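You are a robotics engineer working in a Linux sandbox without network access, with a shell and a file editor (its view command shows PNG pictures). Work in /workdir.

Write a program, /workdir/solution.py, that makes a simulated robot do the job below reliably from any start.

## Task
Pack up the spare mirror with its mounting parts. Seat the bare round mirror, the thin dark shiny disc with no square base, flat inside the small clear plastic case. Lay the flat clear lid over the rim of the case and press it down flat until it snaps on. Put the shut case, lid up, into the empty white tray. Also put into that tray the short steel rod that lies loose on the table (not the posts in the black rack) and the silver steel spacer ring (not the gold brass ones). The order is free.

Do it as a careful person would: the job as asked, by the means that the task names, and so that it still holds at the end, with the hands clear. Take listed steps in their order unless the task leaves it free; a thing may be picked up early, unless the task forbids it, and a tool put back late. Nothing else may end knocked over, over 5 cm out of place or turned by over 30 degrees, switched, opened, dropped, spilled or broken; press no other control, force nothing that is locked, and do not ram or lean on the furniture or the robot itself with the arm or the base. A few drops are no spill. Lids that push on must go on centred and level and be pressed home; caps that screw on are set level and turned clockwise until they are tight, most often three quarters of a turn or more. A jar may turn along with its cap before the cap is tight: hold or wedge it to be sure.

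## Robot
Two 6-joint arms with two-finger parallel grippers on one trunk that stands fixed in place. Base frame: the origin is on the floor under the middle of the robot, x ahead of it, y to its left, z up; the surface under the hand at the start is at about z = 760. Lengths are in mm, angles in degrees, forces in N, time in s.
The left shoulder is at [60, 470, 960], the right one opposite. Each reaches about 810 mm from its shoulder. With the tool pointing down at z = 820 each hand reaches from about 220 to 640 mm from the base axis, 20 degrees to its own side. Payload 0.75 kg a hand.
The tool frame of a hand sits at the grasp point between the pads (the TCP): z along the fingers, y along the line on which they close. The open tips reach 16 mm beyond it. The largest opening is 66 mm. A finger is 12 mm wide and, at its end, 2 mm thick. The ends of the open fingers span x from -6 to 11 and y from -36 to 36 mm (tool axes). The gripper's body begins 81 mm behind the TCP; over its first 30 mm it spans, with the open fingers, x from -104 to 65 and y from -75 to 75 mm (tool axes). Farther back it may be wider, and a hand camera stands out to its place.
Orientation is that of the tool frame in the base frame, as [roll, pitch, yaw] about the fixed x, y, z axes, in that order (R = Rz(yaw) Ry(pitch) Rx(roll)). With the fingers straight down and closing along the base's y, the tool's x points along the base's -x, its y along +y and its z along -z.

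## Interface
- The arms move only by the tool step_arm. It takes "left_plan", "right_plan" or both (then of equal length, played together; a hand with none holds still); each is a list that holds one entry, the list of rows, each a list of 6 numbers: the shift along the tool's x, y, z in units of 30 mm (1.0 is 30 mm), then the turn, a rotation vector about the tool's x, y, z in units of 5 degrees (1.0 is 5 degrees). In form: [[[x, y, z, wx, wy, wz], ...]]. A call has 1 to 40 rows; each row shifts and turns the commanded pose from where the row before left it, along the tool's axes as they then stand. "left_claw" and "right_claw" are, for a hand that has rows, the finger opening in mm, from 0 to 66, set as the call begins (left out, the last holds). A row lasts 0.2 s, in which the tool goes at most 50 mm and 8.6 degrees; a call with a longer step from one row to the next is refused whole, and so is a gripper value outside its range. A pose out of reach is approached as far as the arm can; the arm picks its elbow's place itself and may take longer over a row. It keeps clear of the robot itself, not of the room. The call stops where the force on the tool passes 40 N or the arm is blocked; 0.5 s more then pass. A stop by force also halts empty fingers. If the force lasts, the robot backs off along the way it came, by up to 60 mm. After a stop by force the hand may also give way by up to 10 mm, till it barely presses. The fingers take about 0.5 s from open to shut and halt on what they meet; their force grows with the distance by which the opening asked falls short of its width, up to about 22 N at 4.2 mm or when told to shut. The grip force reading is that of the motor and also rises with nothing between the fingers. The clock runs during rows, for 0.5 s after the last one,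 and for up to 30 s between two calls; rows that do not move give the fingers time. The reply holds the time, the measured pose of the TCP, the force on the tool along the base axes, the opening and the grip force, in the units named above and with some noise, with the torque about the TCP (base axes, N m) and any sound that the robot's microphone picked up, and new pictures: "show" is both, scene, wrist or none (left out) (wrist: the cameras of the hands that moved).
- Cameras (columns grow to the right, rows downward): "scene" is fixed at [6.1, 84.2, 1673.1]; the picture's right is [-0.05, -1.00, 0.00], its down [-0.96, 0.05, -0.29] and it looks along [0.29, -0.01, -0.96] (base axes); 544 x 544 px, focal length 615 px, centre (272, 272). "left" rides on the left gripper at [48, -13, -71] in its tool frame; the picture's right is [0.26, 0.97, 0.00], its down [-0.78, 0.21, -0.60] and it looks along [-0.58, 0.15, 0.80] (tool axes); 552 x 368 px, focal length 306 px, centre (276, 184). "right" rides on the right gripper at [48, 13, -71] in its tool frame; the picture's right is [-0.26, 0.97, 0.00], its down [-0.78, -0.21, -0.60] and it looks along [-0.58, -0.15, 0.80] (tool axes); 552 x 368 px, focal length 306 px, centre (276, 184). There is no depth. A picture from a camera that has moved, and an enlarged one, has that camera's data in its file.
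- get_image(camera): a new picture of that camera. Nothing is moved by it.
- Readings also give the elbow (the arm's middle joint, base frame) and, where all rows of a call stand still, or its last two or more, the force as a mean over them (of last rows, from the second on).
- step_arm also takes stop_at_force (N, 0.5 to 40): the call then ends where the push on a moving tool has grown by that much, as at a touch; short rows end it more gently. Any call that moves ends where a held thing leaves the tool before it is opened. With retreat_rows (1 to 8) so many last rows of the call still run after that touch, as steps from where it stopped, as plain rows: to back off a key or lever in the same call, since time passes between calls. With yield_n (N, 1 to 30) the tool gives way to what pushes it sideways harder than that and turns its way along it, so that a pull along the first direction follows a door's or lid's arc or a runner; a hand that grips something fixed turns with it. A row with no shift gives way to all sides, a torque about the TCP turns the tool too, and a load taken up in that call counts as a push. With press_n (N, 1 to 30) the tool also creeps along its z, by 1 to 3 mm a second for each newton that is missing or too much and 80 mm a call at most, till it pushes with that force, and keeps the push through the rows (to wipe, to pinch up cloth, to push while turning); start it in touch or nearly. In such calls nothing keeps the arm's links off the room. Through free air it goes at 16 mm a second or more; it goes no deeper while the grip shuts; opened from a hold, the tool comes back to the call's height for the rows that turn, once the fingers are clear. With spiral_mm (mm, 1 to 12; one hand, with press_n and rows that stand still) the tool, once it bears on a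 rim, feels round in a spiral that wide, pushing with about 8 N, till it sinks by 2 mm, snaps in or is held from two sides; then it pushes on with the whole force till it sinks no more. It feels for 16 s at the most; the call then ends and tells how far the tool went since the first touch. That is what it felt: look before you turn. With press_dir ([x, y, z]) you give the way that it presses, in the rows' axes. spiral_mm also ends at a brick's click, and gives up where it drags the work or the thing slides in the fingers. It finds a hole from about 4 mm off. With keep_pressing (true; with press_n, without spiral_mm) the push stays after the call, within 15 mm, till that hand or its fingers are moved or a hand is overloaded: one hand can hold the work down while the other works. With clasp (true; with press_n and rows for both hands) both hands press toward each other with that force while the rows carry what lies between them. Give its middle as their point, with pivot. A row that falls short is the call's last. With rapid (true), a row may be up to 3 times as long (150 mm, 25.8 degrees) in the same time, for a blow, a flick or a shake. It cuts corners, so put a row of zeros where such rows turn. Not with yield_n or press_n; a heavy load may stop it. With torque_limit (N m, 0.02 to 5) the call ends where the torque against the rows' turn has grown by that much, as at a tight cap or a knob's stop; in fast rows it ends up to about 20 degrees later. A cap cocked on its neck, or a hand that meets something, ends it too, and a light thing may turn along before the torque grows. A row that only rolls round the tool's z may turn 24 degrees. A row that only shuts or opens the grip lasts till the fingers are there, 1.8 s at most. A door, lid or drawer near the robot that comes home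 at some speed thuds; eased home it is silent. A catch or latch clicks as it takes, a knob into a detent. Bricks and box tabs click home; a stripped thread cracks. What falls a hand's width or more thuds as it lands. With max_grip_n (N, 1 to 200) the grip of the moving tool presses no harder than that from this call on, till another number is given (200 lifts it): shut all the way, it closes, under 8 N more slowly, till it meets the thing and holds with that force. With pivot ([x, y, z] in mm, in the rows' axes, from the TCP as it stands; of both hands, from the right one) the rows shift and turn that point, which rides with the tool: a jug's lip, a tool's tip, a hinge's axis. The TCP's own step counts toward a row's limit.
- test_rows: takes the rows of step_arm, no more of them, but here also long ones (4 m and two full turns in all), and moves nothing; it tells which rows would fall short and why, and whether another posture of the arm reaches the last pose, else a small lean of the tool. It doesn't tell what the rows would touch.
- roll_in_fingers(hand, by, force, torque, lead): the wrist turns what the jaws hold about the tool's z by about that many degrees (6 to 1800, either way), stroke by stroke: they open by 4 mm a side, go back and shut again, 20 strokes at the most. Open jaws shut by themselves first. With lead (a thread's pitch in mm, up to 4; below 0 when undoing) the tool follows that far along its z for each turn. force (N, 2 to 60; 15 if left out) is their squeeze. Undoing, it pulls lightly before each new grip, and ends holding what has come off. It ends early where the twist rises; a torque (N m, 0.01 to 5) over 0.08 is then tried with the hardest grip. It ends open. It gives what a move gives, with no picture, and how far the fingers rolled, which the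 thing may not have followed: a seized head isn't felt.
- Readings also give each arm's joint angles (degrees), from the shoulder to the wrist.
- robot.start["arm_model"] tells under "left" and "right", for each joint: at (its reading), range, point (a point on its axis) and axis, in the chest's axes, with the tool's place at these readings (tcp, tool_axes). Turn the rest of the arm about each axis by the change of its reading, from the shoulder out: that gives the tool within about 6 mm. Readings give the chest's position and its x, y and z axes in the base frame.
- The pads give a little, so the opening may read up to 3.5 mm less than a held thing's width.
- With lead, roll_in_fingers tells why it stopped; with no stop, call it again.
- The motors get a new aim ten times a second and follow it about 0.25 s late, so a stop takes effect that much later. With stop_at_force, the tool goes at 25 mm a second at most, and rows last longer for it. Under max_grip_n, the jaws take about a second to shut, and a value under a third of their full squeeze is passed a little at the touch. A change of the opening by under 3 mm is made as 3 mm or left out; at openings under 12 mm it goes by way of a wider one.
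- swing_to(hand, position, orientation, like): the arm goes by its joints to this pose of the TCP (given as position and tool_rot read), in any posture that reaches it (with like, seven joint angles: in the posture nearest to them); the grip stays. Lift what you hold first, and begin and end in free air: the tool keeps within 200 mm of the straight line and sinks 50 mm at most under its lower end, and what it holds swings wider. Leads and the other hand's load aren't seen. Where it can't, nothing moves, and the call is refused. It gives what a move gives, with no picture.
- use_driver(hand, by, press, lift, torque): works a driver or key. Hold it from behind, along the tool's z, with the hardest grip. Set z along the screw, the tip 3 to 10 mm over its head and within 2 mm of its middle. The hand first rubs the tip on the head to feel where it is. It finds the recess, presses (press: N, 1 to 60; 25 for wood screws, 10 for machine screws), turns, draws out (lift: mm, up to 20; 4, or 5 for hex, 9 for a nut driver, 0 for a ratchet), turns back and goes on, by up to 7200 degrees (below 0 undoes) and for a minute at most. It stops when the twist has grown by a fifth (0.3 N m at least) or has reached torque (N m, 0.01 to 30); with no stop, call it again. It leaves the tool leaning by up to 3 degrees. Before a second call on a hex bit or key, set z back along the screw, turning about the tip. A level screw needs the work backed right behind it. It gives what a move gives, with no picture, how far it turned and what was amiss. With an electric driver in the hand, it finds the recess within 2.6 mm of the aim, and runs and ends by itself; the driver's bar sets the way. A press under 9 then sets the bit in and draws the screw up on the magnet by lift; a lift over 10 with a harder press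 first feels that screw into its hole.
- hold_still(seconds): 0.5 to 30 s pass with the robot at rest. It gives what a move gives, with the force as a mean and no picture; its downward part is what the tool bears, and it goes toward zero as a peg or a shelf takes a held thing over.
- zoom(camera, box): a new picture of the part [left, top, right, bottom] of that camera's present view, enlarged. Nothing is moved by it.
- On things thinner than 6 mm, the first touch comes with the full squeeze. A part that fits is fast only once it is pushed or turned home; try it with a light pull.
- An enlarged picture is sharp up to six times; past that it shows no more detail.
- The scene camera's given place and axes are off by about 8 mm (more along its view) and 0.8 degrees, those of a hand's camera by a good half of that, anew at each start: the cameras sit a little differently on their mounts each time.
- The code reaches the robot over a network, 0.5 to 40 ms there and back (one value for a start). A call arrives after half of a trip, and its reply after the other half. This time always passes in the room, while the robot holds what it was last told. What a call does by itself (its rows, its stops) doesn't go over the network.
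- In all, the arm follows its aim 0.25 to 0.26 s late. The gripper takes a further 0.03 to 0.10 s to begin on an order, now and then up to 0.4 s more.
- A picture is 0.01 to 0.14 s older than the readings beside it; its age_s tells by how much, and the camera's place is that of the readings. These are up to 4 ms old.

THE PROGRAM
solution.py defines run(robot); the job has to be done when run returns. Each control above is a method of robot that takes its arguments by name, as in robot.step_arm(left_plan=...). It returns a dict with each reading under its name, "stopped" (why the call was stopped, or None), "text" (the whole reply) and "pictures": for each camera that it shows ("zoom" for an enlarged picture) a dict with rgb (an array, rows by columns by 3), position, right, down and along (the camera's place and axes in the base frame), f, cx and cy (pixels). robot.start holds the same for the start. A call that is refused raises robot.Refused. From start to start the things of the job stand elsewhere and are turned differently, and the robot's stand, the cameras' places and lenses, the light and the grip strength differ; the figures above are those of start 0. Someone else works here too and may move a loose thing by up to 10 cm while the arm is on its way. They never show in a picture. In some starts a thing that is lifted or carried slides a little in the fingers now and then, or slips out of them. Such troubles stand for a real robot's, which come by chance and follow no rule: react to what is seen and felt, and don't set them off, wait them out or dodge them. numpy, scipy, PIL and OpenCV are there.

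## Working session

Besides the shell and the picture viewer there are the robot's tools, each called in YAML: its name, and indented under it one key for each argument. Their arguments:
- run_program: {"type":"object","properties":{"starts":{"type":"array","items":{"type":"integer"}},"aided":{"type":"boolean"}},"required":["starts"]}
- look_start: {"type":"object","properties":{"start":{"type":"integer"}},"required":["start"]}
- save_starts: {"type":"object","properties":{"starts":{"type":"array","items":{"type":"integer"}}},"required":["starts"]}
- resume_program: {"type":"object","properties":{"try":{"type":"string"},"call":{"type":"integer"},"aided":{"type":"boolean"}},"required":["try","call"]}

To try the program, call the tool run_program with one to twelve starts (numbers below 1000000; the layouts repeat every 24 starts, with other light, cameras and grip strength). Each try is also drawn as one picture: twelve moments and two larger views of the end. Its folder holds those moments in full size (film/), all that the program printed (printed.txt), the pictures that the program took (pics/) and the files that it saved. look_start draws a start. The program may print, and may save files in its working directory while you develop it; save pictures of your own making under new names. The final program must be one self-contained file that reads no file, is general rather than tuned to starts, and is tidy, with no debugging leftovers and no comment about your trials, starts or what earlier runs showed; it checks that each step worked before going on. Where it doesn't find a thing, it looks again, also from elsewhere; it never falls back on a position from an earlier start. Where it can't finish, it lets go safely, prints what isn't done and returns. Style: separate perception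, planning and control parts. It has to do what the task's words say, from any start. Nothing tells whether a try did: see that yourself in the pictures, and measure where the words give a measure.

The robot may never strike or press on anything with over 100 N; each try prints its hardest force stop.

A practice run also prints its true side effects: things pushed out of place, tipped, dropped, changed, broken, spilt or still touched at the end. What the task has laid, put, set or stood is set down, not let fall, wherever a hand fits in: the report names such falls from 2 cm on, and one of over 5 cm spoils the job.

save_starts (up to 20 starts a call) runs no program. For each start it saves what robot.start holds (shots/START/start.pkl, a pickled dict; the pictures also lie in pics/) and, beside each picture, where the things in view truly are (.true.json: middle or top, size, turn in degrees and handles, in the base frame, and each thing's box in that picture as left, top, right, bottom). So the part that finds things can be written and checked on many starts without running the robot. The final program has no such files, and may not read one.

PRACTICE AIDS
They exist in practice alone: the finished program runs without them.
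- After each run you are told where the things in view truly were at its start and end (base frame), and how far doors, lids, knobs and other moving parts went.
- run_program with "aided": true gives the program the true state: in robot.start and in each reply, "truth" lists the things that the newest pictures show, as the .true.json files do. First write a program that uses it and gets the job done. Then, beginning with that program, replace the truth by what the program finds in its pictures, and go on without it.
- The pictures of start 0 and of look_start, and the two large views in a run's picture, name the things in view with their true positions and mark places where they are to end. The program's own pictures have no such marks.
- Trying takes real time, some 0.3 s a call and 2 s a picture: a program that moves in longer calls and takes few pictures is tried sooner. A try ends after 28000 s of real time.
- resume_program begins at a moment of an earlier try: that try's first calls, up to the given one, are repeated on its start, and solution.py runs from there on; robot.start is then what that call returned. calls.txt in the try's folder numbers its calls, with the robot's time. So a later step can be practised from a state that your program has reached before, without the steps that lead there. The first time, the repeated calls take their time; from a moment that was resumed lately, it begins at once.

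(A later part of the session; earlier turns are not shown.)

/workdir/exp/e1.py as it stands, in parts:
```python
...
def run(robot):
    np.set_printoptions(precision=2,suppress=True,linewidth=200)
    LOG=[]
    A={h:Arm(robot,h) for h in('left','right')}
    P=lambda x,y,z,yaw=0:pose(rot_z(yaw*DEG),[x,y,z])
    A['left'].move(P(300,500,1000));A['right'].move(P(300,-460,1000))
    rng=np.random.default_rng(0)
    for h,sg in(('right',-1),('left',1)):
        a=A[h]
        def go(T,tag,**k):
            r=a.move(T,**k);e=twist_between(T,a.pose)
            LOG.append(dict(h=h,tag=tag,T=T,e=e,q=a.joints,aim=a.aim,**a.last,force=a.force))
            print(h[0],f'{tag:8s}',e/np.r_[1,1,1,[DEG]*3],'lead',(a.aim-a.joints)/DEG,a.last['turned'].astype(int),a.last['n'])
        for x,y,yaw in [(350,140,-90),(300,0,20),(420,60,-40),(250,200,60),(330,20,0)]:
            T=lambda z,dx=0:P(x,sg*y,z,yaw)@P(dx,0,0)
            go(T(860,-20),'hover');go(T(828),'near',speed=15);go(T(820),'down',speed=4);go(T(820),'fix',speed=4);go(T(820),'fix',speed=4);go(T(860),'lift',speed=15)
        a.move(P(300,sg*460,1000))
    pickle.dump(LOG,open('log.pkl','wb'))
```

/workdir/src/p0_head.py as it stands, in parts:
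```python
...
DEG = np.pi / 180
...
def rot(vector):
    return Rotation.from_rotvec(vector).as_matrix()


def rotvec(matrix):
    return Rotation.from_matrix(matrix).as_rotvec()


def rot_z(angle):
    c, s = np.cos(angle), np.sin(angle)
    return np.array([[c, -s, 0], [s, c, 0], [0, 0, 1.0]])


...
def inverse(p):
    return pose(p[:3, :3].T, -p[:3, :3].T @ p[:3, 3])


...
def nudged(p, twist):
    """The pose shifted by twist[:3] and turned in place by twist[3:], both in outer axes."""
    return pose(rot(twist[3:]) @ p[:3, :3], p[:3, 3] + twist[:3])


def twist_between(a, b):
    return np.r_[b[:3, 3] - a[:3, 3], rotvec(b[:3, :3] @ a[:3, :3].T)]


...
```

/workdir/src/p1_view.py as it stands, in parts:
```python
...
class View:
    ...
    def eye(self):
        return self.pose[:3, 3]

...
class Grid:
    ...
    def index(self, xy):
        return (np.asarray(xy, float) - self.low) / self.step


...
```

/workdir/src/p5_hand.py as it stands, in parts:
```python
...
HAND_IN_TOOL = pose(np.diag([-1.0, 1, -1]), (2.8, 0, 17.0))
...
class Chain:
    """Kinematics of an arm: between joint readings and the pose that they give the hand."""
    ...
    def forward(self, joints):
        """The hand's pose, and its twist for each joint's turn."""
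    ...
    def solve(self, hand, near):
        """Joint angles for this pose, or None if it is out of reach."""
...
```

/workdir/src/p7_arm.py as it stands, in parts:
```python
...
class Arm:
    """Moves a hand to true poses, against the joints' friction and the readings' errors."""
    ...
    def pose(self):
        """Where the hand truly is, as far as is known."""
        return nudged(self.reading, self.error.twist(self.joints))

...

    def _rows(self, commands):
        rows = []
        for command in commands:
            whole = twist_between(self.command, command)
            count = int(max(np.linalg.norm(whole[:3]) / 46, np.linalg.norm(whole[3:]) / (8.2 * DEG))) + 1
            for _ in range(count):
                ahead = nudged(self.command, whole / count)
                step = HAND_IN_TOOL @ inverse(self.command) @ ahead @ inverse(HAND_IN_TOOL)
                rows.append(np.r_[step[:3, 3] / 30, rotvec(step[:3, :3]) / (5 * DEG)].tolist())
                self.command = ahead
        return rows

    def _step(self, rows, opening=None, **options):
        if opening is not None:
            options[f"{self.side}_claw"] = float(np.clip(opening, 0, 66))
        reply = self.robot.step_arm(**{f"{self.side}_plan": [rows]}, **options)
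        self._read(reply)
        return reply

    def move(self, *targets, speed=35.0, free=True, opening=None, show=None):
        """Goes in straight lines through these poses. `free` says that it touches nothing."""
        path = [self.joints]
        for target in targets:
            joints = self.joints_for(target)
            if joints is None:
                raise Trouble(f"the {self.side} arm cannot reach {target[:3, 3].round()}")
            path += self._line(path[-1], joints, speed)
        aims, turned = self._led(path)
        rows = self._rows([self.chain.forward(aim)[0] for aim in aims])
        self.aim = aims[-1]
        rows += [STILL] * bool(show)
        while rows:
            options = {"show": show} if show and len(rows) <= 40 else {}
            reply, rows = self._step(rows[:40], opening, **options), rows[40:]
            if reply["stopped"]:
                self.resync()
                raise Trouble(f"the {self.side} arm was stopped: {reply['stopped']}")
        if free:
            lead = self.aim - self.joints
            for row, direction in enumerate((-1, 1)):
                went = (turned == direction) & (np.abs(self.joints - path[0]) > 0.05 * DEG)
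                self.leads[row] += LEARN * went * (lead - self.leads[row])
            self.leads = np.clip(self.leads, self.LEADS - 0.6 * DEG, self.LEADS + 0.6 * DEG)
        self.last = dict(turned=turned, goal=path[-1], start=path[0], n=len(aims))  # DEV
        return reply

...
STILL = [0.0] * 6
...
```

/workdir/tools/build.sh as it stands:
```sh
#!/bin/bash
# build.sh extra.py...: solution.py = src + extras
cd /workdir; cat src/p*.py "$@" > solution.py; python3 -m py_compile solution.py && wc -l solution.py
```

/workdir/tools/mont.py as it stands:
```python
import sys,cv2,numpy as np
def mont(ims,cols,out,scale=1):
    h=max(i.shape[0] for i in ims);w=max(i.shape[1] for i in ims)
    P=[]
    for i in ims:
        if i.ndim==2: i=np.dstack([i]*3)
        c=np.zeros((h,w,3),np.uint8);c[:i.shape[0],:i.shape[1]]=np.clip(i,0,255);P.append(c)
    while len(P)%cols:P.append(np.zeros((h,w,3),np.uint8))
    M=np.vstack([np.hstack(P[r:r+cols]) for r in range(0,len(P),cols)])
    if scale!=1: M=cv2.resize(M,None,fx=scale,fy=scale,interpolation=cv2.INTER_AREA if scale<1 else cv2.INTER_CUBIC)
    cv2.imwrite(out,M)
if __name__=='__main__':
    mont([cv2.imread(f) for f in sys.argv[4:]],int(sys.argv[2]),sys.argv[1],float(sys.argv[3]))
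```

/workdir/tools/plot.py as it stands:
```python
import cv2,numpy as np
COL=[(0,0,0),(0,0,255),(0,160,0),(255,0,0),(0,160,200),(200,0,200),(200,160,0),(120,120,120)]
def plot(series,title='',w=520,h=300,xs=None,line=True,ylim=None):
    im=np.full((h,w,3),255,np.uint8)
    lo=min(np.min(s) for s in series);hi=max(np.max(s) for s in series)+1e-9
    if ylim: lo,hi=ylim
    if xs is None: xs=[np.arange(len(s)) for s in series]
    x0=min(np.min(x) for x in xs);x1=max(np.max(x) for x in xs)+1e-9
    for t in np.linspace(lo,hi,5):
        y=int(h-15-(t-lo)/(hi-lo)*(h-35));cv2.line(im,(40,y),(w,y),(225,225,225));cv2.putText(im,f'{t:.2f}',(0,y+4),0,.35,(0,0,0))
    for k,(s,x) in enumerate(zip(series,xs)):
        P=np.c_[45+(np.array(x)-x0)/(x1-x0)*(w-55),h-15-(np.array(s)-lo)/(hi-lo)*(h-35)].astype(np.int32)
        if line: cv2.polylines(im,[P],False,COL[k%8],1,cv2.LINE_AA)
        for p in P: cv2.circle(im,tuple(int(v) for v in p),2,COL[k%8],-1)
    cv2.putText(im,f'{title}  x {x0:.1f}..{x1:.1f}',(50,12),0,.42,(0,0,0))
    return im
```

```bash
cd /workdir; cat runs/009_start0/printed.txt | cut -c1-140
```

```text
r hover    [ 1.48 -0.36  0.89 -0.2  -0.3   0.2 ] lead [ 0.17  0.88 -0.18 -0.35  0.05  0.23] [ 1  1 -1 -1  1  1] 34
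r near     [-2.69  4.82  2.42  0.4  -0.   -0.2 ] lead [-0.12  1.02  0.51 -0.16 -0.39 -0.19] [-1  1  1  1 -1 -1] 7
r down     [-0.95  1.13  1.11  0.1  -0.2   0.2 ] lead [-0.13  1.17  0.28 -0.41 -0.23 -0.04] [-1  1  1 -1 -1 -1] 6
r fix      [-0.28  0.87 -0.4  -0.1   0.3  -0.1 ] lead [-0.07  0.81  0.12 -0.22 -0.27 -0.03] [-1  1 -1  1  1 -1] 3
r fix      [ 1.22 -0.13 -1.5  -0.1  -0.1   0.1 ] lead [-0.   -1.23  0.45 -0.28 -0.14  0.04] [ 0 -1  1 -1 -1  0] 3
r lift     [-1.74 -0.19 -3.01 -0.3   0.1   0.2 ] lead [-0.04 -1.19 -0.3  -0.01  0.09  0.14] [ 1 -1 -1  1  1  1] 7
r hover    [ 1.85 -1.   -1.01 -0.31 -0.32 -0.3 ] lead [ 0.1   0.77 -0.12  0.3  -0.05 -0.39] [ 1  1 -1  1  1 -1] 24
r near     [-1.34 -1.43 -1.01 -0.21 -0.29  0.2 ] lead [-0.26  1.11 -0.88  0.5   0.2  -0.37] [-1  1 -1  1 -1 -1] 5
r down     [-0.16 -0.84  0.11 -0.26  0.12  0.2 ] lead [-0.16  0.95 -0.48  0.36 -0.3  -0.1 ] [-1  1 -1  1 -1 -1] 4
r fix      [-0.22 -0.97 -1.69 -0.1   0.28 -0.3 ] lead [-0.05 -1.2   0.24  0.14 -0.13  0.06] [ 0 -1  1  0 -1  1] 3
r fix      [ 2.58  0.29  0.28  0.14 -0.38 -0.2 ] lead [ 0.2  -1.2  -0.38 -0.06  0.17 -0.37] [ 1 -1 -1 -1  1 -1] 3
r lift     [-1.7   0.37 -4.89 -0.2   0.25  0.2 ] lead [-0.05 -1.62 -0.6   0.22  0.41 -0.19] [ 1 -1 -1  1  1 -1] 6
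r hover    [ 0.55 -0.29  0.   -0.08  0.06  0.2 ] lead [-0.1   0.84 -0.29 -0.18  0.07  0.37] [-1  1 -1 -1  1  1] 12
r near     [-0.15  0.69  1.5  -0.    0.    0.2 ] lead [-0.19  0.89  0.61 -0.18 -0.44 -0.09] [-1  1  1  0 -1 -1] 6
r down     [-0.42 -0.6  -1.09 -0.02  0.28 -0.2 ] lead [-0.08  0.8   0.43 -0.38 -0.39  0.21] [-1  1  1  0 -1  1] 5
r fix      [ 0.65  0.05 -1.2   0.14  0.01 -0.1 ] lead [ 0.09 -1.55 -0.42 -0.28 -0.12 -0.13] [ 1 -1 -1 -1 -1 -1] 3
r fix      [ 0.87  0.27  0.01  0.22 -0.05 -0.1 ] lead [ 0.09 -1.45 -0.38 -0.35  0.34 -0.11] [ 1 -1 -1 -1  1  0] 2
r lift     [ 0.62 -0.5  -3.8  -0.01  0.14 -0.1 ] lead [ 0.12 -1.75 -0.57 -0.34  0.53 -0.06] [ 1 -1 -1 -1  1  0] 6
r hover    [ 0.54  0.76  4.25  0.87 -0.5  -0.2 ] lead [ 0.06 -0.65  0.2  -0.36  0.05 -0.2 ] [ 1 -1  1 -1 -1 -1] 24
r near     [ 0.15  0.95  1.89  0.21 -0.24 -0.4 ] lead [-0.08  1.13 -0.46 -0.14 -0.09 -0.36] [ 1  1 -1 -1 -1  1] 7
r down     [-0.87  0.76  1.49  0.26 -0.15 -0.4 ] lead [-0.29  1.37  0.15  0.24  0.01 -0.73] [-1  1  1  1 -1 -1] 6
r fix      [ 0.19 -0.12  0.5   0.    0.   -0.3 ] lead [-0.18  1.3  -0.44 -0.18  0.28 -0.44] [-1  1 -1 -1  1 -1] 3
r fix      [ 0.06 -0.3  -0.79 -0.26  0.15  0.  ] lead [-0.01  1.02 -0.28 -0.14 -0.24 -0.34] [ 1  1  0  0 -1 -1] 3
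r lift     [-0.61  0.78  1.49  0.36  0.02  0.  ] lead [-0.03 -0.74 -0.51 -0.03  0.36 -0.19] [ 0 -1 -1  1  1  0] 7
r hover    [ 2.53 -1.06 -1.6  -0.2  -0.1   0.1 ] lead [ 0.19  0.85 -0.32  0.01  0.32  0.15] [ 1  1 -1 -1  1  1] 18
r near     [ 0.4  -0.72  0.   -0.4  -0.    0.1 ] lead [-0.2   0.77 -0.04  0.31 -0.66 -0.32] [-1  1 -1  1 -1 -1] 6
r down     [1.97 0.75 0.01 0.2  0.1  0.1 ] lead [ 0.01  0.59  0.69 -0.12 -0.56  0.07] [ 0  1  1  1 -1  0] 5
r fix      [ 1.87  0.45 -0.49  0.2   0.1   0.1 ] lead [ 0.33 -1.09  0.83 -0.27 -0.5   0.44] [ 1 -1  1 -1 -1  1] 3
r fix      [-0.53  0.32 -1.8   0.1   0.1   0.1 ] lead [ 0.09 -0.98  0.55 -0.21 -0.2   0.18] [ 1 -1  1 -1  0  1] 3
r lift     [-1.62 -2.67 -7.48 -0.9   0.4   0.1 ] lead [ 0.04 -1.52 -0.6  -0.02  0.36  0.14] [ 0 -1 -1 -1  1  1] 7
l hover    [ 0.61  3.57 -4.35  0.9  -0.1   0.3 ] lead [ 0.21  0.49 -0.7   0.4   0.33 -0.42] [ 1  1 -1 -1  1 -1] 20
l near     [ 0.21  0.49 -1.99  0.3  -0.1   0.3 ] lead [ 0.13  0.39 -0.58  0.47 -0.15 -0.34] [ 1  1 -1  1 -1  1] 6
l down     [-0.37  0.73  0.    0.1  -0.1  -0.  ] lead [ 0.1   0.62  0.18  0.51 -0.11 -0.31] [-1  1  1  1 -1 -1] 5
l fix      [-0.73  1.25 -0.87  0.5   0.1   0.  ] lead [ 0.06  0.44 -0.55  0.74 -0.06 -0.5 ] [-1  1 -1  1  1 -1] 3
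l fix      [-0.1  -0.54  0.11  0.2  -0.   -0.  ] lead [ 0.02 -1.16 -0.29  0.78 -0.42 -0.61] [-1 -1  0  1 -1 -1] 3
l lift     [-1.51 -0.98 -4.88  0.4   0.4  -0.1 ] lead [-0.07 -1.76 -0.39  0.67  0.08 -0.5 ] [-1 -1 -1  1  1 -1] 7
l hover    [ 0.65  0.5  -2.7   0.32  0.01 -0.5 ] lead [ 0.19  0.12 -0.32  0.82  0.02  0.38] [ 1  1 -1  1  1  1] 31
l near     [-0.78 -1.42 -0.4   0.38  0.14 -0.5 ] lead [-0.15 -0.25  1.21  0.81 -1.1  -0.15] [-1  1  1  1 -1 -1] 6
l down     [ 0.26  0.56 -4.2   0.09  0.03  0.2 ] lead [-0.04 -0.03  0.6   0.76 -0.32  0.02] [-1  1  1  1 -1  1] 6
l fix      [ 0.02 -0.32 -1.49  0.15  0.16  0.1 ] lead [ 0.19 -1.81 -0.03  0.68 -0.16 -0.33] [ 1 -1 -1  0  1 -1] 4
l fix      [ 1.16  0.44 -1.62  0.32 -0.31 -0.1 ] lead [ 0.15 -1.74  0.88  0.54 -0.56 -0.4 ] [ 0 -1  1 -1 -1 -1] 3
l lift     [-2.12  0.7  -7.29  0.53  0.3  -0.1 ] lead [-0.21 -2.23 -0.52  0.73  0.27 -0.36] [-1 -1 -1  1  1 -1] 7
l hover    [-1.    1.34 -1.88  0.33  0.24 -0.  ] lead [-0.15  0.21 -0.6   0.39  0.02 -0.31] [-1  1 -1 -1  1 -1] 19
l near     [ 0.54 -1.77 -0.6  -0.22  0.05  0.1 ] lead [-0.16 -0.03  0.01  0.55 -0.59 -0.37] [-1  1 -1  1 -1 -1] 6
l down     [-0.51  0.91 -2.59  0.05  0.22  0.1 ] lead [-0.08  0.2   0.48  0.24 -0.33 -0.33] [ 0  1  1 -1 -1 -1] 6
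l fix      [-1.07  0.48 -2.87  0.25  0.45 -0.2 ] lead [ 0.19 -2.38 -0.04  0.12 -0.19 -0.07] [ 1 -1 -1 -1  1  0] 4
l fix      [-0.95  0.26 -2.18  0.18  0.37 -0.2 ] lead [ 0.19 -2.31  0.76  0.13 -0.65  0.33] [ 0 -1  1 -1 -1  1] 4
l lift     [-2.37  0.13 -4.67  0.39  0.46 -0.3 ] lead [ 0.05 -2.39 -0.3   0.21 -0.1   0.26] [ 0 -1 -1 -1  1  1] 7
l hover    [ 1.16 -1.13  4.01 -0.44 -0.56 -0.1 ] lead [ 0.1  -1.4   0.71  0.53 -0.46  0.03] [ 1 -1  1 -1 -1  1] 27
l near     [ 0.54  0.25  0.5  -0.05 -0.09  0.3 ] lead [-0.08  0.41  0.65  0.68 -0.44 -0.6 ] [-1  1  1  1 -1 -1] 7
l down     [ 0.2   0.77  0.8  -0.   -0.    0.1 ] lead [ 0.24  0.55  0.58  0.66 -0.56 -0.49] [ 1  1  1  1 -1 -1] 5
l fix      [-0.53  0.83 -1.    0.19  0.12  0.1 ] lead [ 0.13  0.36 -0.3   0.67 -0.53 -0.59] [ 1  1 -1  0 -1  0] 3
l fix      [ 1.41 -2.85  2.52 -0.76 -0.72  0.  ] lead [-0.05 -1.18 -0.26  0.87  0.09 -0.82] [ 0 -1 -1  0  0 -1] 3
l lift     [-0.36  0.88 -0.49 -0.32 -0.16 -0.1 ] lead [-0.03 -1.06 -0.75  0.58  0.49 -0.46] [-1 -1 -1  1  1 -1] 6
l hover    [-0.04  1.42 -2.21  0.4  -0.2  -0.1 ] lead [ 0.05  0.33 -0.84  0.8   0.38 -0.65] [ 1  1 -1 -1  1 -1] 15
l near     [ 0.09 -1.62 -0.91  0.2  -0.3  -0.5 ] lead [-0.3  -0.03 -0.19  0.99 -0.69 -0.47] [-1  1 -1  1 -1 -1] 6
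l down     [ 0.87  1.42 -2.1   0.1   0.1   0.1 ] lead [-0.03  0.19  0.4   0.58 -0.43  0.18] [-1  1  1  1 -1  1] 5
l fix      [-0.16  2.64 -2.39  0.5   0.2   0.2 ] lead [ 0.18 -1.3  -0.66  0.54  0.19  0.01] [ 1 -1 -1 -1  1  1] 4
l fix      [ 1.43 -1.34  1.4  -0.2  -0.1  -0.3 ] lead [ 0.21 -1.29 -0.06  0.57 -0.67 -0.15] [ 1 -1 -1  1 -1 -1] 4
l lift     [ -1.88   3.8  -11.56   1.4    0.6    0.19] lead [ 0.1  -2.23 -0.66  0.78  0.19 -0.23] [ 1 -1 -1  0  1  1] 7
```

```bash
cd /workdir; cat > exp/e2.py <<'E'

import pickle
def run(robot):
    np.set_printoptions(precision=2,suppress=True,linewidth=200)
    LOG=[]
    A={h:Arm(robot,h) for h in('left','right')}
    P=lambda x,y,z,yaw=0:pose(rot_z(yaw*DEG),[x,y,z])
    A['left'].move(P(300,500,1000))
    a=A['right'];a.move(P(330,-20,900));a.move(P(330,-20,880))
    def send(cmds,tag,**kw):
        rows=a._rows(cmds)
        if 'pure' in tag: rows=[r[:3]+[0.,0.,0.] for r in rows]
        if 'still' in tag: rows=[STILL]*len(rows)
        r=a._step(rows,**kw);aim=a.chain.solve(a.command,a.joints)
        LOG.append(dict(tag=tag,aim=aim,q=a.joints,cmd=a.command,read=a.reading,ja=r['right_joint angles'],t=r['t']))
        a.aim=aim
    for n in (1,5):
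        for i in range(14): send([nudged(a.command,np.r_[0,0,-1.0*(k+1)/n,0,0,0]) for k in range(n)],f'pure z {n}')
        for i in range(4): send([a.command]*n,f'still {n}')
        for i in range(14): send([nudged(a.command,np.r_[0,0,-1.0*(k+1)/n,1e-5*(k+1),0,0]) for k in range(n)],f'z+tiny {n}')
        for j,d in((1,0.1),(0,0.1),(2,0.1),(4,0.1)):
            for i in range(14): send([a.chain.forward(a.aim+np.eye(6)[j]*d*DEG*(k+1)/n)[0] for k in range(n)],f'joint{j} {n}')
        a.move(P(330,-20,900));a.move(P(330,-20,880))
    pickle.dump(LOG,open('log.pkl','wb'))
E
tools/build.sh exp/e2.py
```

```text
936 solution.py
```

run_program:
  starts: [0]
  aided: true

```text
start 0: the program ran to its end; ended at 211 s after 183 calls; force stops 0; side effects: none; picture: runs/010_start0/film.png
truly, at the start (base frame, mm): round mirror middle [259.0, -66.0, 763.0], turned -166.0 degrees; edge case top [337.0, 15.0, 764.0], turned -5.0 degrees; clear optics case middle [337.0, 15.0, 771.0], turned -5.0 degrees; drying tray top [353.0, 292.0, 761.0], turned -178.0 degrees; steel post middle [357.0, 162.0, 766.0], turned 91.0 degrees; drying tray middle [353.0, 292.0, 769.0], turned -178.0 degrees; steel spacer middle [225.0, 101.0, 765.0], turned -66.0 degrees; lid middle [535.0, 385.0, 943.0], turned -90.0 degrees; long optical post middle [510.0, -20.0, 803.0], turned -90.0 degrees; optics case lid middle [350.0, -140.0, 763.0], turned -90.0 degrees; short optical post middle [510.0, -60.0, 791.0], turned -90.0 degrees; deionised water bottle middle [535.0, 385.0, 854.0], turned -90.0 degrees; post rack middle [510.0, -80.0, 773.0], turned -90.0 degrees; lab beaker middle [535.0, 290.0, 807.0], turned -90.0 degrees; thumbscrew middle [508.0,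 87.0, 775.0], turned -90.0 degrees; lid middle [520.0, 210.0, 810.0], turned -90.0 degrees
truly, at the end (base frame, mm): round mirror middle [259.0, -66.0, 763.0], turned -166.0 degrees; edge case top [337.0, 15.0, 764.0], turned -5.0 degrees; clear optics case middle [337.0, 15.0, 771.0], turned -5.0 degrees; drying tray top [353.0, 292.0, 761.0], turned -178.0 degrees; steel post middle [357.0, 162.0, 766.0], turned 91.0 degrees; drying tray middle [353.0, 292.0, 769.0], turned -178.0 degrees; steel spacer middle [225.0, 101.0, 765.0], turned -66.0 degrees; optics case lid middle [350.0, -140.0, 763.0], turned -90.0 degrees; long optical post middle [510.0, -20.0, 803.0], turned -90.0 degrees; short optical post middle [510.0, -60.0, 791.0], turned -90.0 degrees; post rack middle [510.0, -80.0, 773.0], turned -90.0 degrees; thumbscrew middle [508.0, 87.0, 775.0], turned -90.0 degrees; thumbscrew middle [532.0, 64.0, 775.0], turned -90.0 degrees; screw tray middle [520.0, 100.0, 771.0], turned -90.0 degrees; thumbscrew middle [508.0, 133.0, 775.0], turned -90.0 degrees; lid middle [535.0, 385.0, 943.0], turned -90.0 degrees
truly, parts that move: upper mirror knob turns from 0 (shut) to 120 (open) degrees: 0 at the start, 0 to 0 on the way, 0 at the end
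```

```bash
cd /workdir; cat > /tmp/c1.py <<'E'
exec(open('tools/env.py').read())
L=pickle.load(open(sys.argv[1]+'/log.pkl','rb'));ims=[]
q=np.array([e['q'] for e in L])/DEG;aim=np.array([e['aim'] for e in L])/DEG
for j in range(6):
    ims.append(plot([aim[:,j],q[:,j]],f'joint {j}: aim black, read red',w=800,h=260))
    ims.append(plot([aim[:,j]-q[:,j]],f'lead {j}',w=800,h=260))
mont(ims,2,'v/a.png')
E
python3 /tmp/c1.py runs/010_start0
```

```text
(no output)
```

View /workdir/v/a.png

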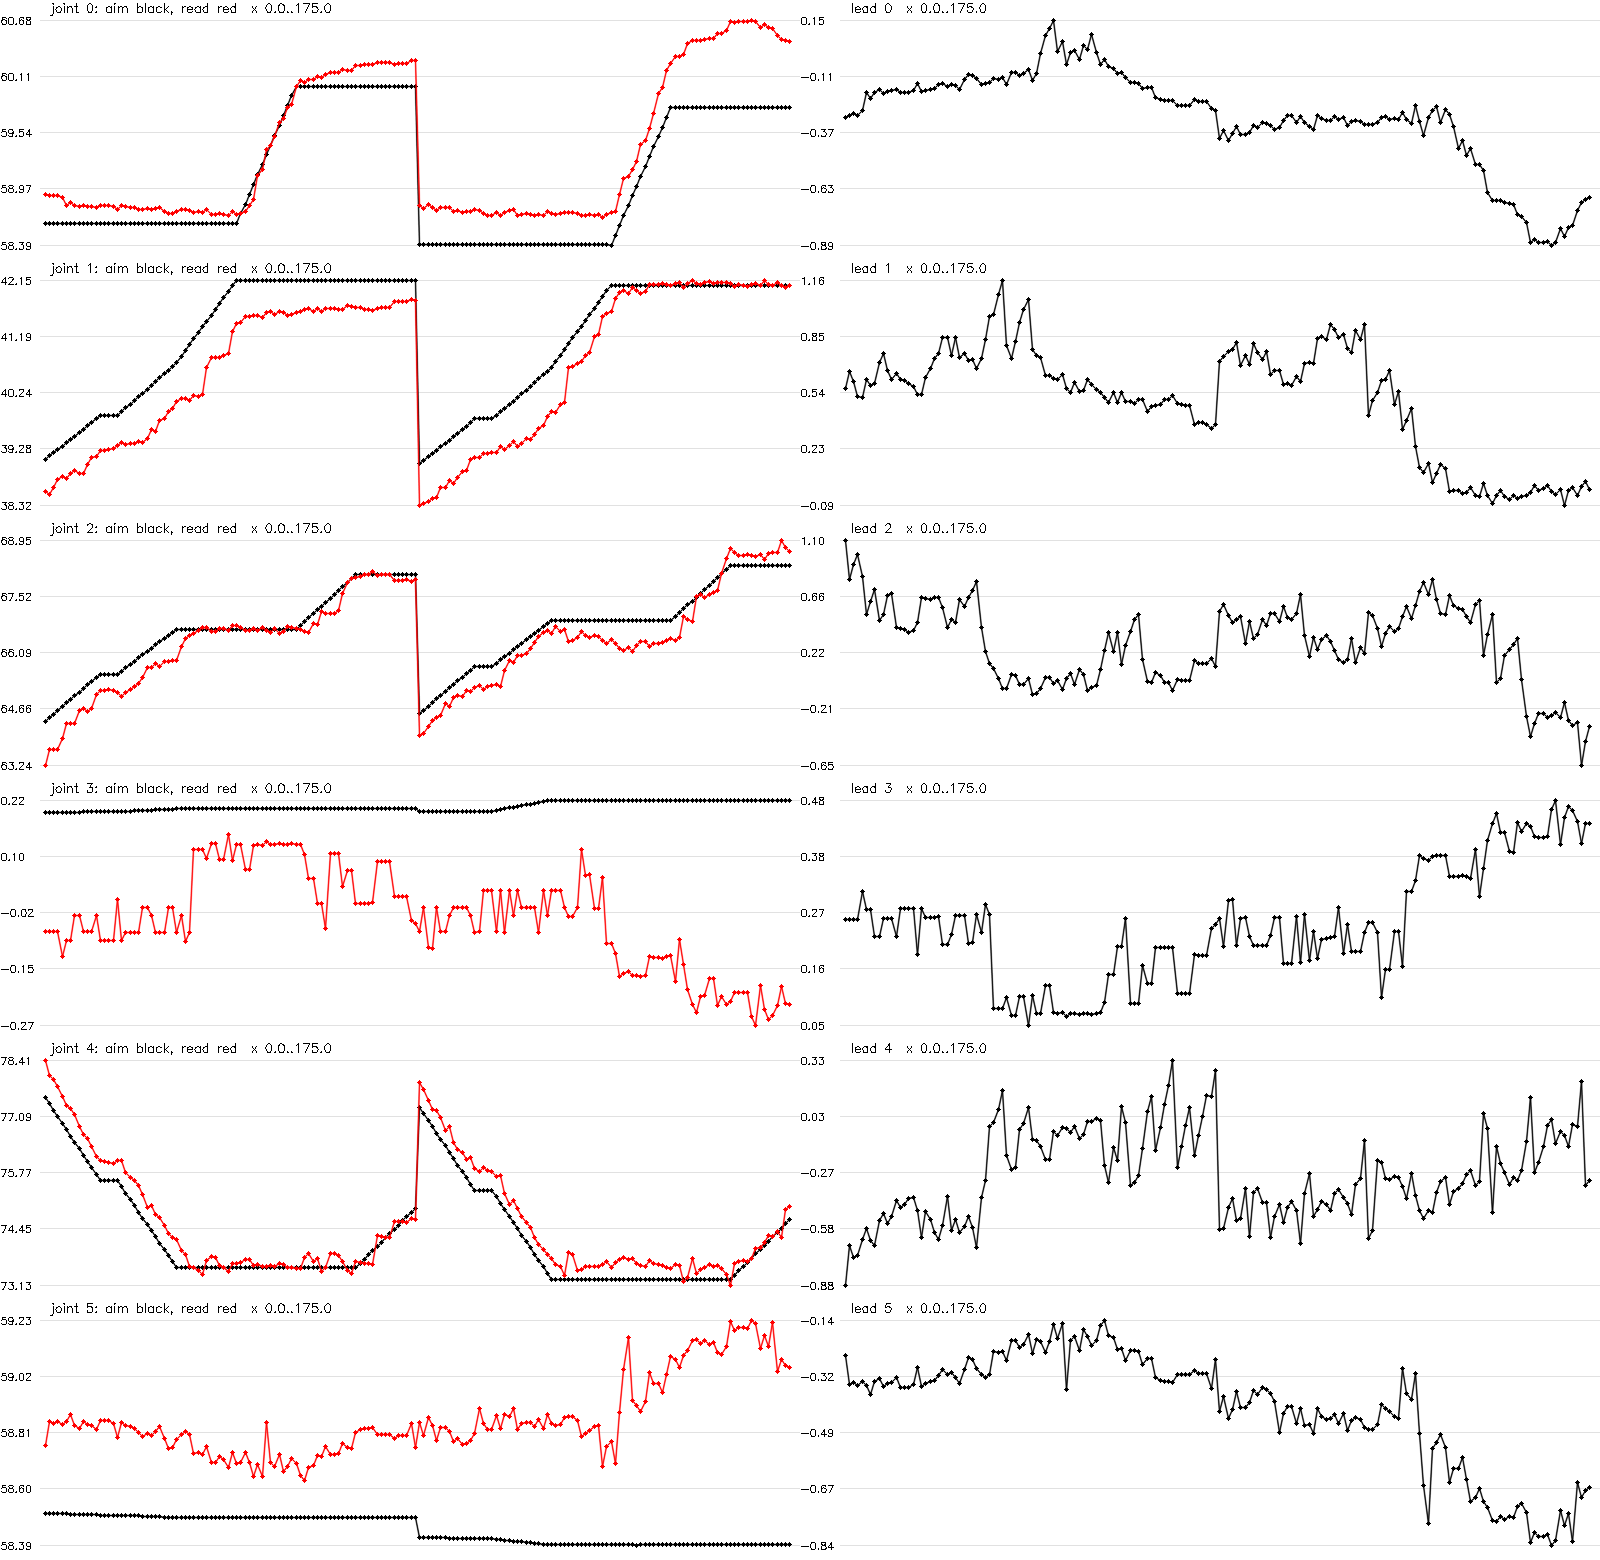

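```bash
cd /workdir; cat > /tmp/c2.py <<'E'
exec(open('tools/env.py').read())
L=pickle.load(open('runs/010_start0/log.pkl','rb'));ims=[]
U=np.r_[1,1,1,[DEG]*3]
d=np.array([twist_between(e['cmd'],e['read'])/U for e in L])
for j in range(6): ims.append(plot([d[:,j]],f'read-cmd {"x y z rx ry rz".split()[j]}',w=800,h=260))
mont(ims,2,'v/a.png')
tags=[e['tag'] for e in L]
for t in dict.fromkeys(tags):
    i=tags.index(t);j=len(tags)-1-tags[::-1].index(t)
    n=int(t[-1]);st=HAND_IN_TOOL@inverse(L[i]['cmd'])@L[i+1]['cmd']@inverse(HAND_IN_TOOL)
    print(f'{t:10s}',i,j,'row',np.array2string(np.r_[st[:3,3]/30,rotvec(st[:3,:3])/5/DEG]/n,precision=4),'cmd',twist_between(L[i]['cmd'],L[j]['cmd'])/U,'read',twist_between(L[i]['read'],L[j]['read'])/U,'dt %.2f'%((L[j]['t']-L[i]['t'])/(j-i)))
E
python3 /tmp/c2.py
```

```text
pure z 1   0 13 row [-0.0004  0.0004  0.0333  0.      0.      0.    ] cmd [  0.   0. -13.   0.   0.   0.] read [  0.17  -1.85 -16.09  -0.2    0.1   -0.2 ] dt 0.73
still 1    14 17 row [0. 0. 0. 0. 0. 0.] cmd [0. 0. 0. 0. 0. 0.] read [ 0.07  0.   -0.4   0.    0.1  -0.  ] dt 0.73
z+tiny 1   18 31 row [-0.0004  0.0004  0.0333 -0.0001 -0.     -0.    ] cmd [  0.     0.   -13.     0.01   0.     0.  ] read [  0.93   0.56 -11.11   0.2   -0.1   -0.  ] dt 0.73
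joint1 1   32 45 row [ 0.0028 -0.0047  0.0306  0.0171  0.0104  0.0001] cmd [ -1.48  -2.42 -11.81  -1.11   0.68   0.  ] read [ -2.27  -3.56 -14.25  -1.2    0.9    0.01] dt 0.73
joint0 1   46 59 row [ 0.0259  0.0157  0.0001  0.0005 -0.0007 -0.02  ] cmd [-10.17   5.95  -0.    -0.     0.     1.3 ] read [-9.99  6.23 -1.5   0.   -0.    1.3 ] dt 0.75
joint2 1   60 73 row [ 0.0086 -0.0142  0.0167  0.0171  0.0104  0.0001] cmd [-3.6  -6.23 -6.11 -1.13  0.65 -0.  ] read [-4.8  -6.52 -6.94 -1.42  0.67  0.03] dt 0.73
joint4 1   74 87 row [ 0.0061 -0.0099 -0.      0.0171  0.0104 -0.    ] cmd [-2.46 -4.24  0.42 -1.12  0.65  0.  ] read [-2.04 -2.98 -0.35 -0.91  0.48  0.13] dt 0.74
pure z 5   88 101 row [-0.0001  0.0001  0.0067  0.      0.      0.    ] cmd [  0.   0. -13.   0.   0.   0.] read [  0.5   0.1 -13.6   0.    0.    0. ] dt 1.53
still 5    102 105 row [0. 0. 0. 0. 0. 0.] cmd [0. 0. 0. 0. 0. 0.] read [ 0.17 -0.1  -0.7   0.    0.1  -0.  ] dt 1.53
z+tiny 5   106 119 row [-0.0001  0.0001  0.0067 -0.0001  0.     -0.    ] cmd [  0.     0.   -13.     0.04  -0.    -0.  ] read [ -0.53  -0.4  -12.8    0.     0.1   -0.  ] dt 1.54
joint1 5   120 133 row [ 0.0006 -0.0009  0.0061  0.0034  0.0021  0.    ] cmd [ -1.49  -2.42 -11.81  -1.11   0.68   0.  ] read [ -0.58  -1.46 -14.16  -1.2    0.6    0.11] dt 1.54
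joint0 5   134 147 row [ 0.0052  0.0032  0.      0.0001 -0.0001 -0.004 ] cmd [-10.14   5.98   0.    -0.    -0.     1.3 ] read [-12.12   6.28  -2.69  -0.2    0.1    1.1 ] dt 1.54
joint2 5   148 161 row [ 0.0017 -0.0028  0.0033  0.0034  0.0021  0.    ] cmd [-3.63 -6.23 -6.12 -1.12  0.65 -0.  ] read [ -8.15  -8.09 -10.93  -1.62   0.86   0.24] dt 1.54
joint4 5   162 175 row [ 0.0012 -0.002  -0.      0.0034  0.0021 -0.    ] cmd [-2.47 -4.23  0.41 -1.12  0.66  0.  ] read [-1.   -5.45  0.17 -1.22  0.67 -0.05] dt 1.54
```

View /workdir/v/a.png

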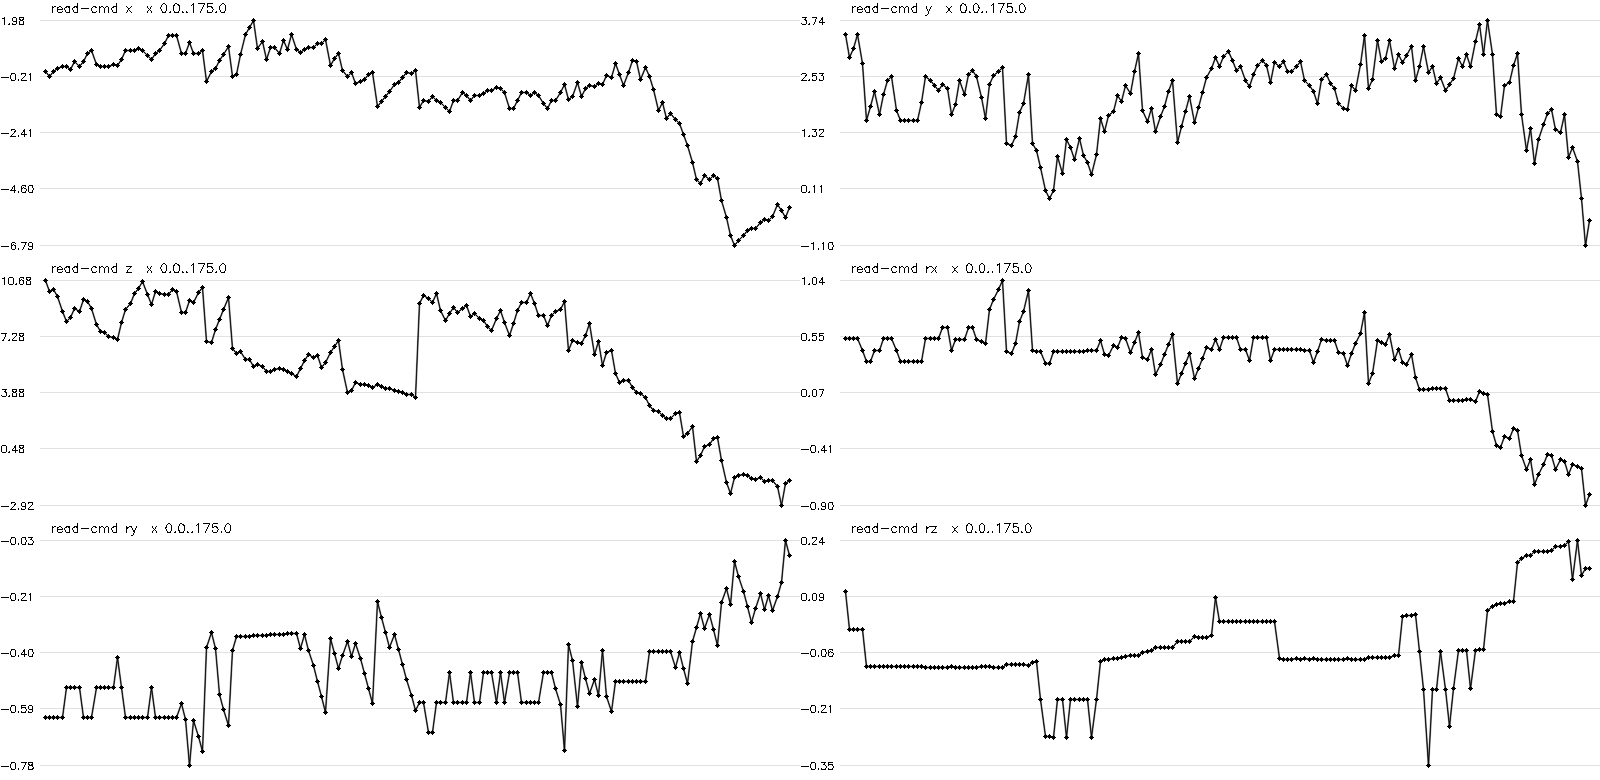

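```bash
cd /workdir; cat > /tmp/c3.py <<'E'
exec(open('tools/env.py').read())
L=pickle.load(open('runs/010_start0/log.pkl','rb'));ims=[]
st=pickle.load(open('shots/0/start.pkl','rb'));C=Chain(st,'right');Ti=inverse(HAND_IN_TOOL)
def sim(th,i0,i1,ph,rnd=True):
    T=L[i0]['cmd']@Ti;T[:3,3]=T[:3,3].round(1);Rx=rot(ph)@T[:3,:3];out=[]
    for i in range(i0+1,i1):
        n=int(L[i]['tag'][-1]);S=HAND_IN_TOOL@inverse(L[i-1]['cmd'])@L[i]['cmd']@Ti
        step=pose(rot(rotvec(S[:3,:3])/n),S[:3,3]/n)
        for k in range(n):
            T=T@step
            if rnd: T=pose(Rotation.from_euler('xyz',Rotation.from_matrix(T[:3,:3]).as_euler('xyz',degrees=True).round(2),degrees=True).as_matrix(),T[:3,3].round(1))
            if np.linalg.norm(rotvec(T[:3,:3]@Rx.T))>th*DEG: Rx=T[:3,:3].copy()
        out.append(C.solve(pose(Rx,T[:3,3])@HAND_IN_TOOL,L[i]['q']))
    return np.array(out)/DEG
q=np.array([e['q'] for e in L])/DEG
for (i0,i1) in((0,88),(88,176)):
  a=sim(0.5,i0,i1,np.zeros(3));b=sim(0,i0,i1,np.zeros(3))
  for j in (0,1,2,4): ims.append(plot([b[:,j]-b[:,j],a[:,j]-b[:,j],q[i0+1:i1,j]-b[:,j]],f'joint {j} minus exact aim: model aim red, read green',w=800,h=260))
mont(ims[0:1]+ims[4:5]+ims[1:2]+ims[5:6]+ims[2:3]+ims[6:7]+ims[3:4]+ims[7:8],2,'v/a.png')
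E
python3 /tmp/c3.py
```

```text
(no output)
```

View /workdir/v/a.png

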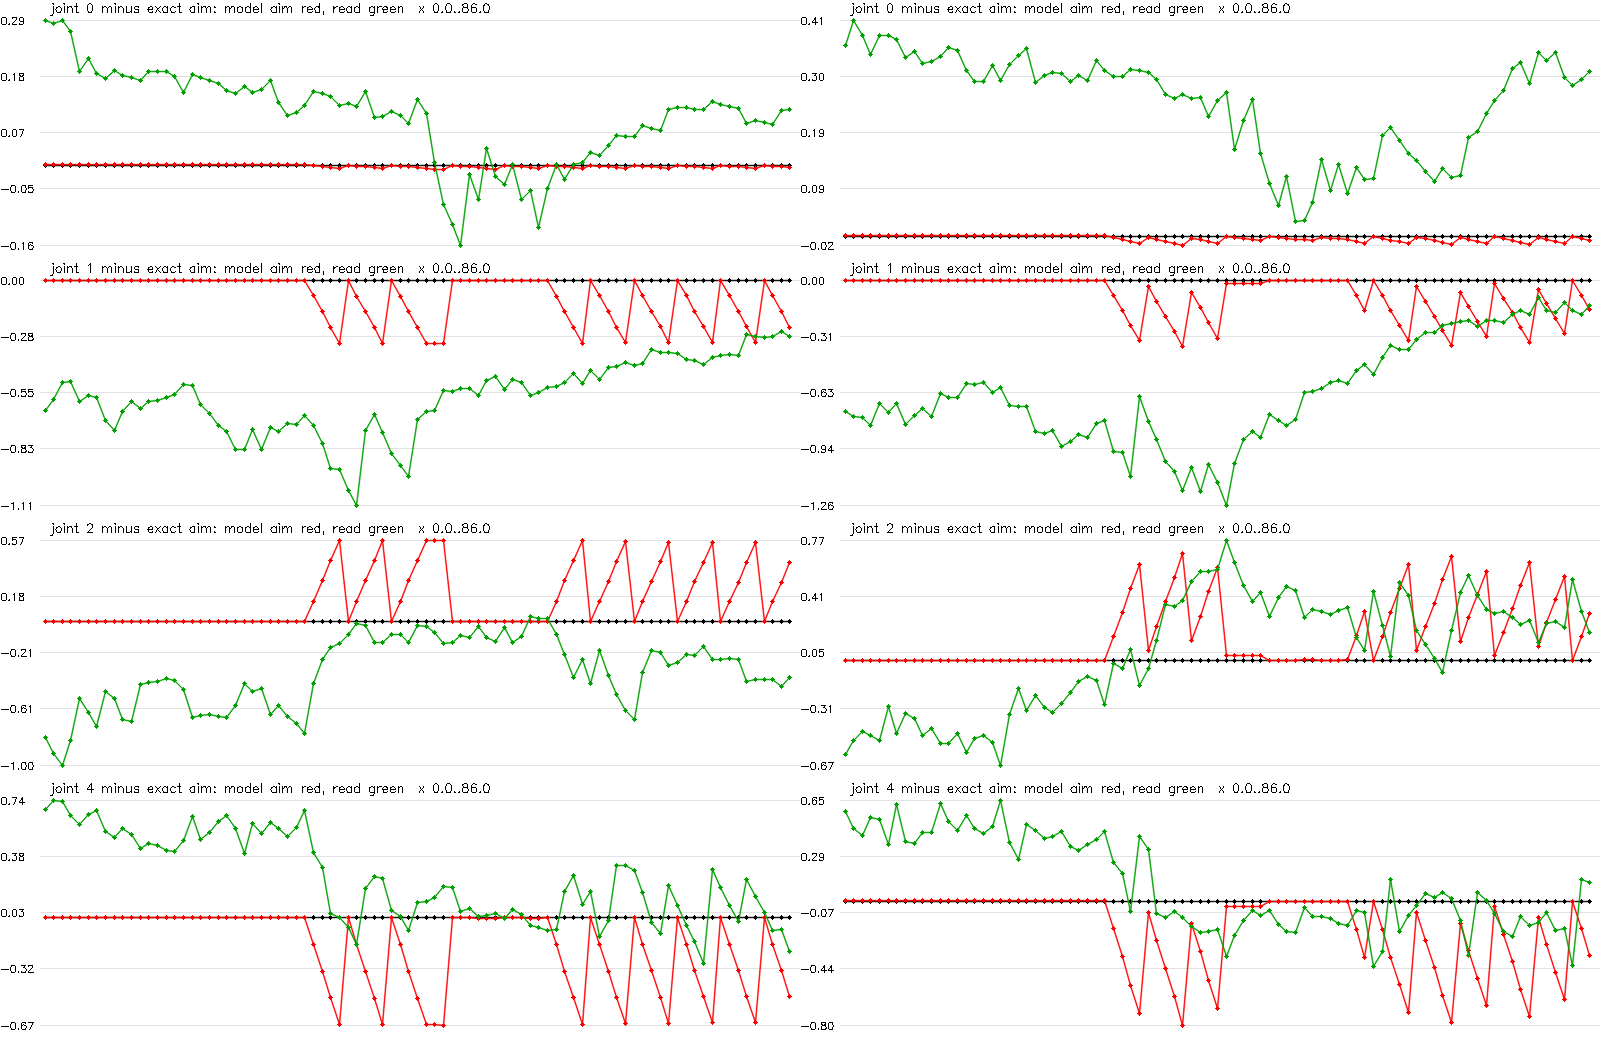

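```bash
cd /workdir; python3 - <<'E'
s=open('/workdir/src/p7_arm.py').read()
a=s.index("    def _rows(self");b=s.index("    def _step(")
s=s[:a]+'''    def _rows(self, commands):
        """Rows through these commanded poses, on the 0.1 mm raster that the robot keeps."""
        rows, tool = [], self.command @ inverse(HAND_IN_TOOL)
        for command in commands:
            start = tool
            whole = twist_between(start, command @ inverse(HAND_IN_TOOL))
            count = 1 + int(max(np.linalg.norm(whole[:3]) / 46, np.linalg.norm(whole[3:]) / (8.2 * DEG)))
            for k in range(1, count + 1):
                ahead = nudged(start, whole * k / count)
                ahead[:3, 3] = ahead[:3, 3].round(1)
                step, tool = inverse(tool) @ ahead, ahead
                rows.append(np.r_[step[:3, 3] / 30, rotvec(step[:3, :3]) / (5 * DEG)].tolist())
        self.command = tool @ HAND_IN_TOOL
        return rows

'''+s[b:]
s=s.replace("""        rows = self._rows([self.chain.forward(aim)[0] for aim in aims])
""","""        if WIGGLE[0] == 1:
            aims = aims[:-1] + [aims[-1] + np.r_[0, 0, 0, 0, 0, -0.8 * DEG * (turned[5] or 1)], aims[-1]]
        if WIGGLE[0] == 2:
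            last = aims[-1]
            aims = [aim + np.r_[0, 0, 0, 0, 0, 0.7 * DEG * ((len(aims) - k + 1) % 2) * -(turned[5] or 1)] for k, aim in enumerate(aims)]
        rows = self._rows([self.chain.forward(aim)[0] for aim in aims])
""")
s+="WIGGLE=[0]\n"
open('/workdir/src/p7_arm.py','w').write(s)
s=open('exp/e1.py').read()
s=s.replace("for h,sg in(('right',-1),('left',1)):","for h,sg,w in(('right',-1,0),('right',-1,1),('right',-1,2),('left',1,0),('left',1,1),('left',1,2)):\n        WIGGLE[0]=w").replace("dict(h=h,","dict(w=w,h=h,").replace("            print(","            0 and print(")
open('exp/e1.py','w').write(s)
E
cat > /tmp/c4.py <<'E'
exec(open('tools/env.py').read())
for run in sys.argv[1:]:
  L=pickle.load(open(run+'/log.pkl','rb'));U=np.r_[1,1,1,[DEG]*3]
  for w in sorted({e['w'] for e in L}):
    for tag in dict.fromkeys(e['tag'] for e in L):
        E=np.array([e['e']/U for e in L if e['w']==w and e['tag']==tag]);print(w,f'{tag:6s} rms',np.sqrt((E**2).mean(0)),'mean z %.2f'%E[:,2].mean(),'max',np.abs(E).max(0)[:3])
    for h in('right','left'):
        S=[e for e in L if e['w']==w and e['h']==h]
        for d in(-1,1):
            X=[[(e['aim'][j]-e['q'][j])/DEG for e in S if e['turned'][j]==d] for j in range(6)]
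            print('   ',h,d,np.array([np.mean(x) for x in X]),np.array([np.std(x) for x in X]))
E
tools/build.sh exp/e1.py
```

```text
942 solution.py
```

run_program:
  starts: [0]
  aided: true

```text
start 0: the program ran to its end; ended at 432 s after 188 calls; force stops 0; side effects: none; picture: runs/011_start0/film.png
truly, at the start (base frame, mm): round mirror middle [259.0, -66.0, 763.0], turned -166.0 degrees; edge case top [337.0, 15.0, 764.0], turned -5.0 degrees; clear optics case middle [337.0, 15.0, 771.0], turned -5.0 degrees; drying tray top [353.0, 292.0, 761.0], turned -178.0 degrees; steel post middle [357.0, 162.0, 766.0], turned 91.0 degrees; drying tray middle [353.0, 292.0, 769.0], turned -178.0 degrees; steel spacer middle [225.0, 101.0, 765.0], turned -66.0 degrees; lid middle [535.0, 385.0, 943.0], turned -90.0 degrees; long optical post middle [510.0, -20.0, 803.0], turned -90.0 degrees; optics case lid middle [350.0, -140.0, 763.0], turned -90.0 degrees; short optical post middle [510.0, -60.0, 791.0], turned -90.0 degrees; deionised water bottle middle [535.0, 385.0, 854.0], turned -90.0 degrees; post rack middle [510.0, -80.0, 773.0], turned -90.0 degrees; lab beaker middle [535.0, 290.0, 807.0], turned -90.0 degrees; thumbscrew middle [508.0, 87.0, 775.0], turned -90.0 degrees; lid middle [520.0, 210.0, 810.0], turned -90.0 degrees
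truly, at the end (base frame, mm): round mirror middle [259.0, -66.0, 763.0], turned -166.0 degrees; edge case top [337.0, 15.0, 764.0], turned -5.0 degrees; clear optics case middle [337.0, 15.0, 771.0], turned -5.0 degrees; drying tray top [353.0, 292.0, 761.0], turned -178.0 degrees; steel post middle [357.0, 162.0, 766.0], turned 91.0 degrees; drying tray middle [353.0, 292.0, 769.0], turned -178.0 degrees; steel spacer middle [225.0, 101.0, 765.0], turned -66.0 degrees; lid middle [535.0, 385.0, 943.0], turned -90.0 degrees; deionised water bottle middle [535.0, 385.0, 854.0], turned -90.0 degrees; waveplate lever middle [564.0, -429.0, 854.0], turned to -0.0 degrees (shut 0.0, open 46.0); cured mirror middle [483.0, -400.0, 768.0], turned -98.0 degrees; hex key middle [485.0, -540.0, 762.0], turned -90.0 degrees; upper mirror knob middle [517.0, -232.0, 862.0], turned to 0.0 degrees (shut 0.0, open 120.0); lab beaker middle [535.0, 290.0, 807.0], turned -90.0 degrees; filter wheel middle [584.0, -618.0, 845.0], turned to 0.0 degrees (shut 0.0, open 270.0); lid middle [520.0, 210.0, 810.0], turned -90.0 degrees
truly, parts that move: upper mirror knob turns from 0 (shut) to 120 (open) degrees: 0 at the start, 0 to 0 on the way, 0 at the end; waveplate lever turns from 0 (shut) to 46 (open) degrees: -0 at the start, -0 to -0 on the way, -0 at the end; filter wheel turns from 0 (shut) to 270 (open) degrees: 0 at the start, 0 to 0 on the way, 0 at the end
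```

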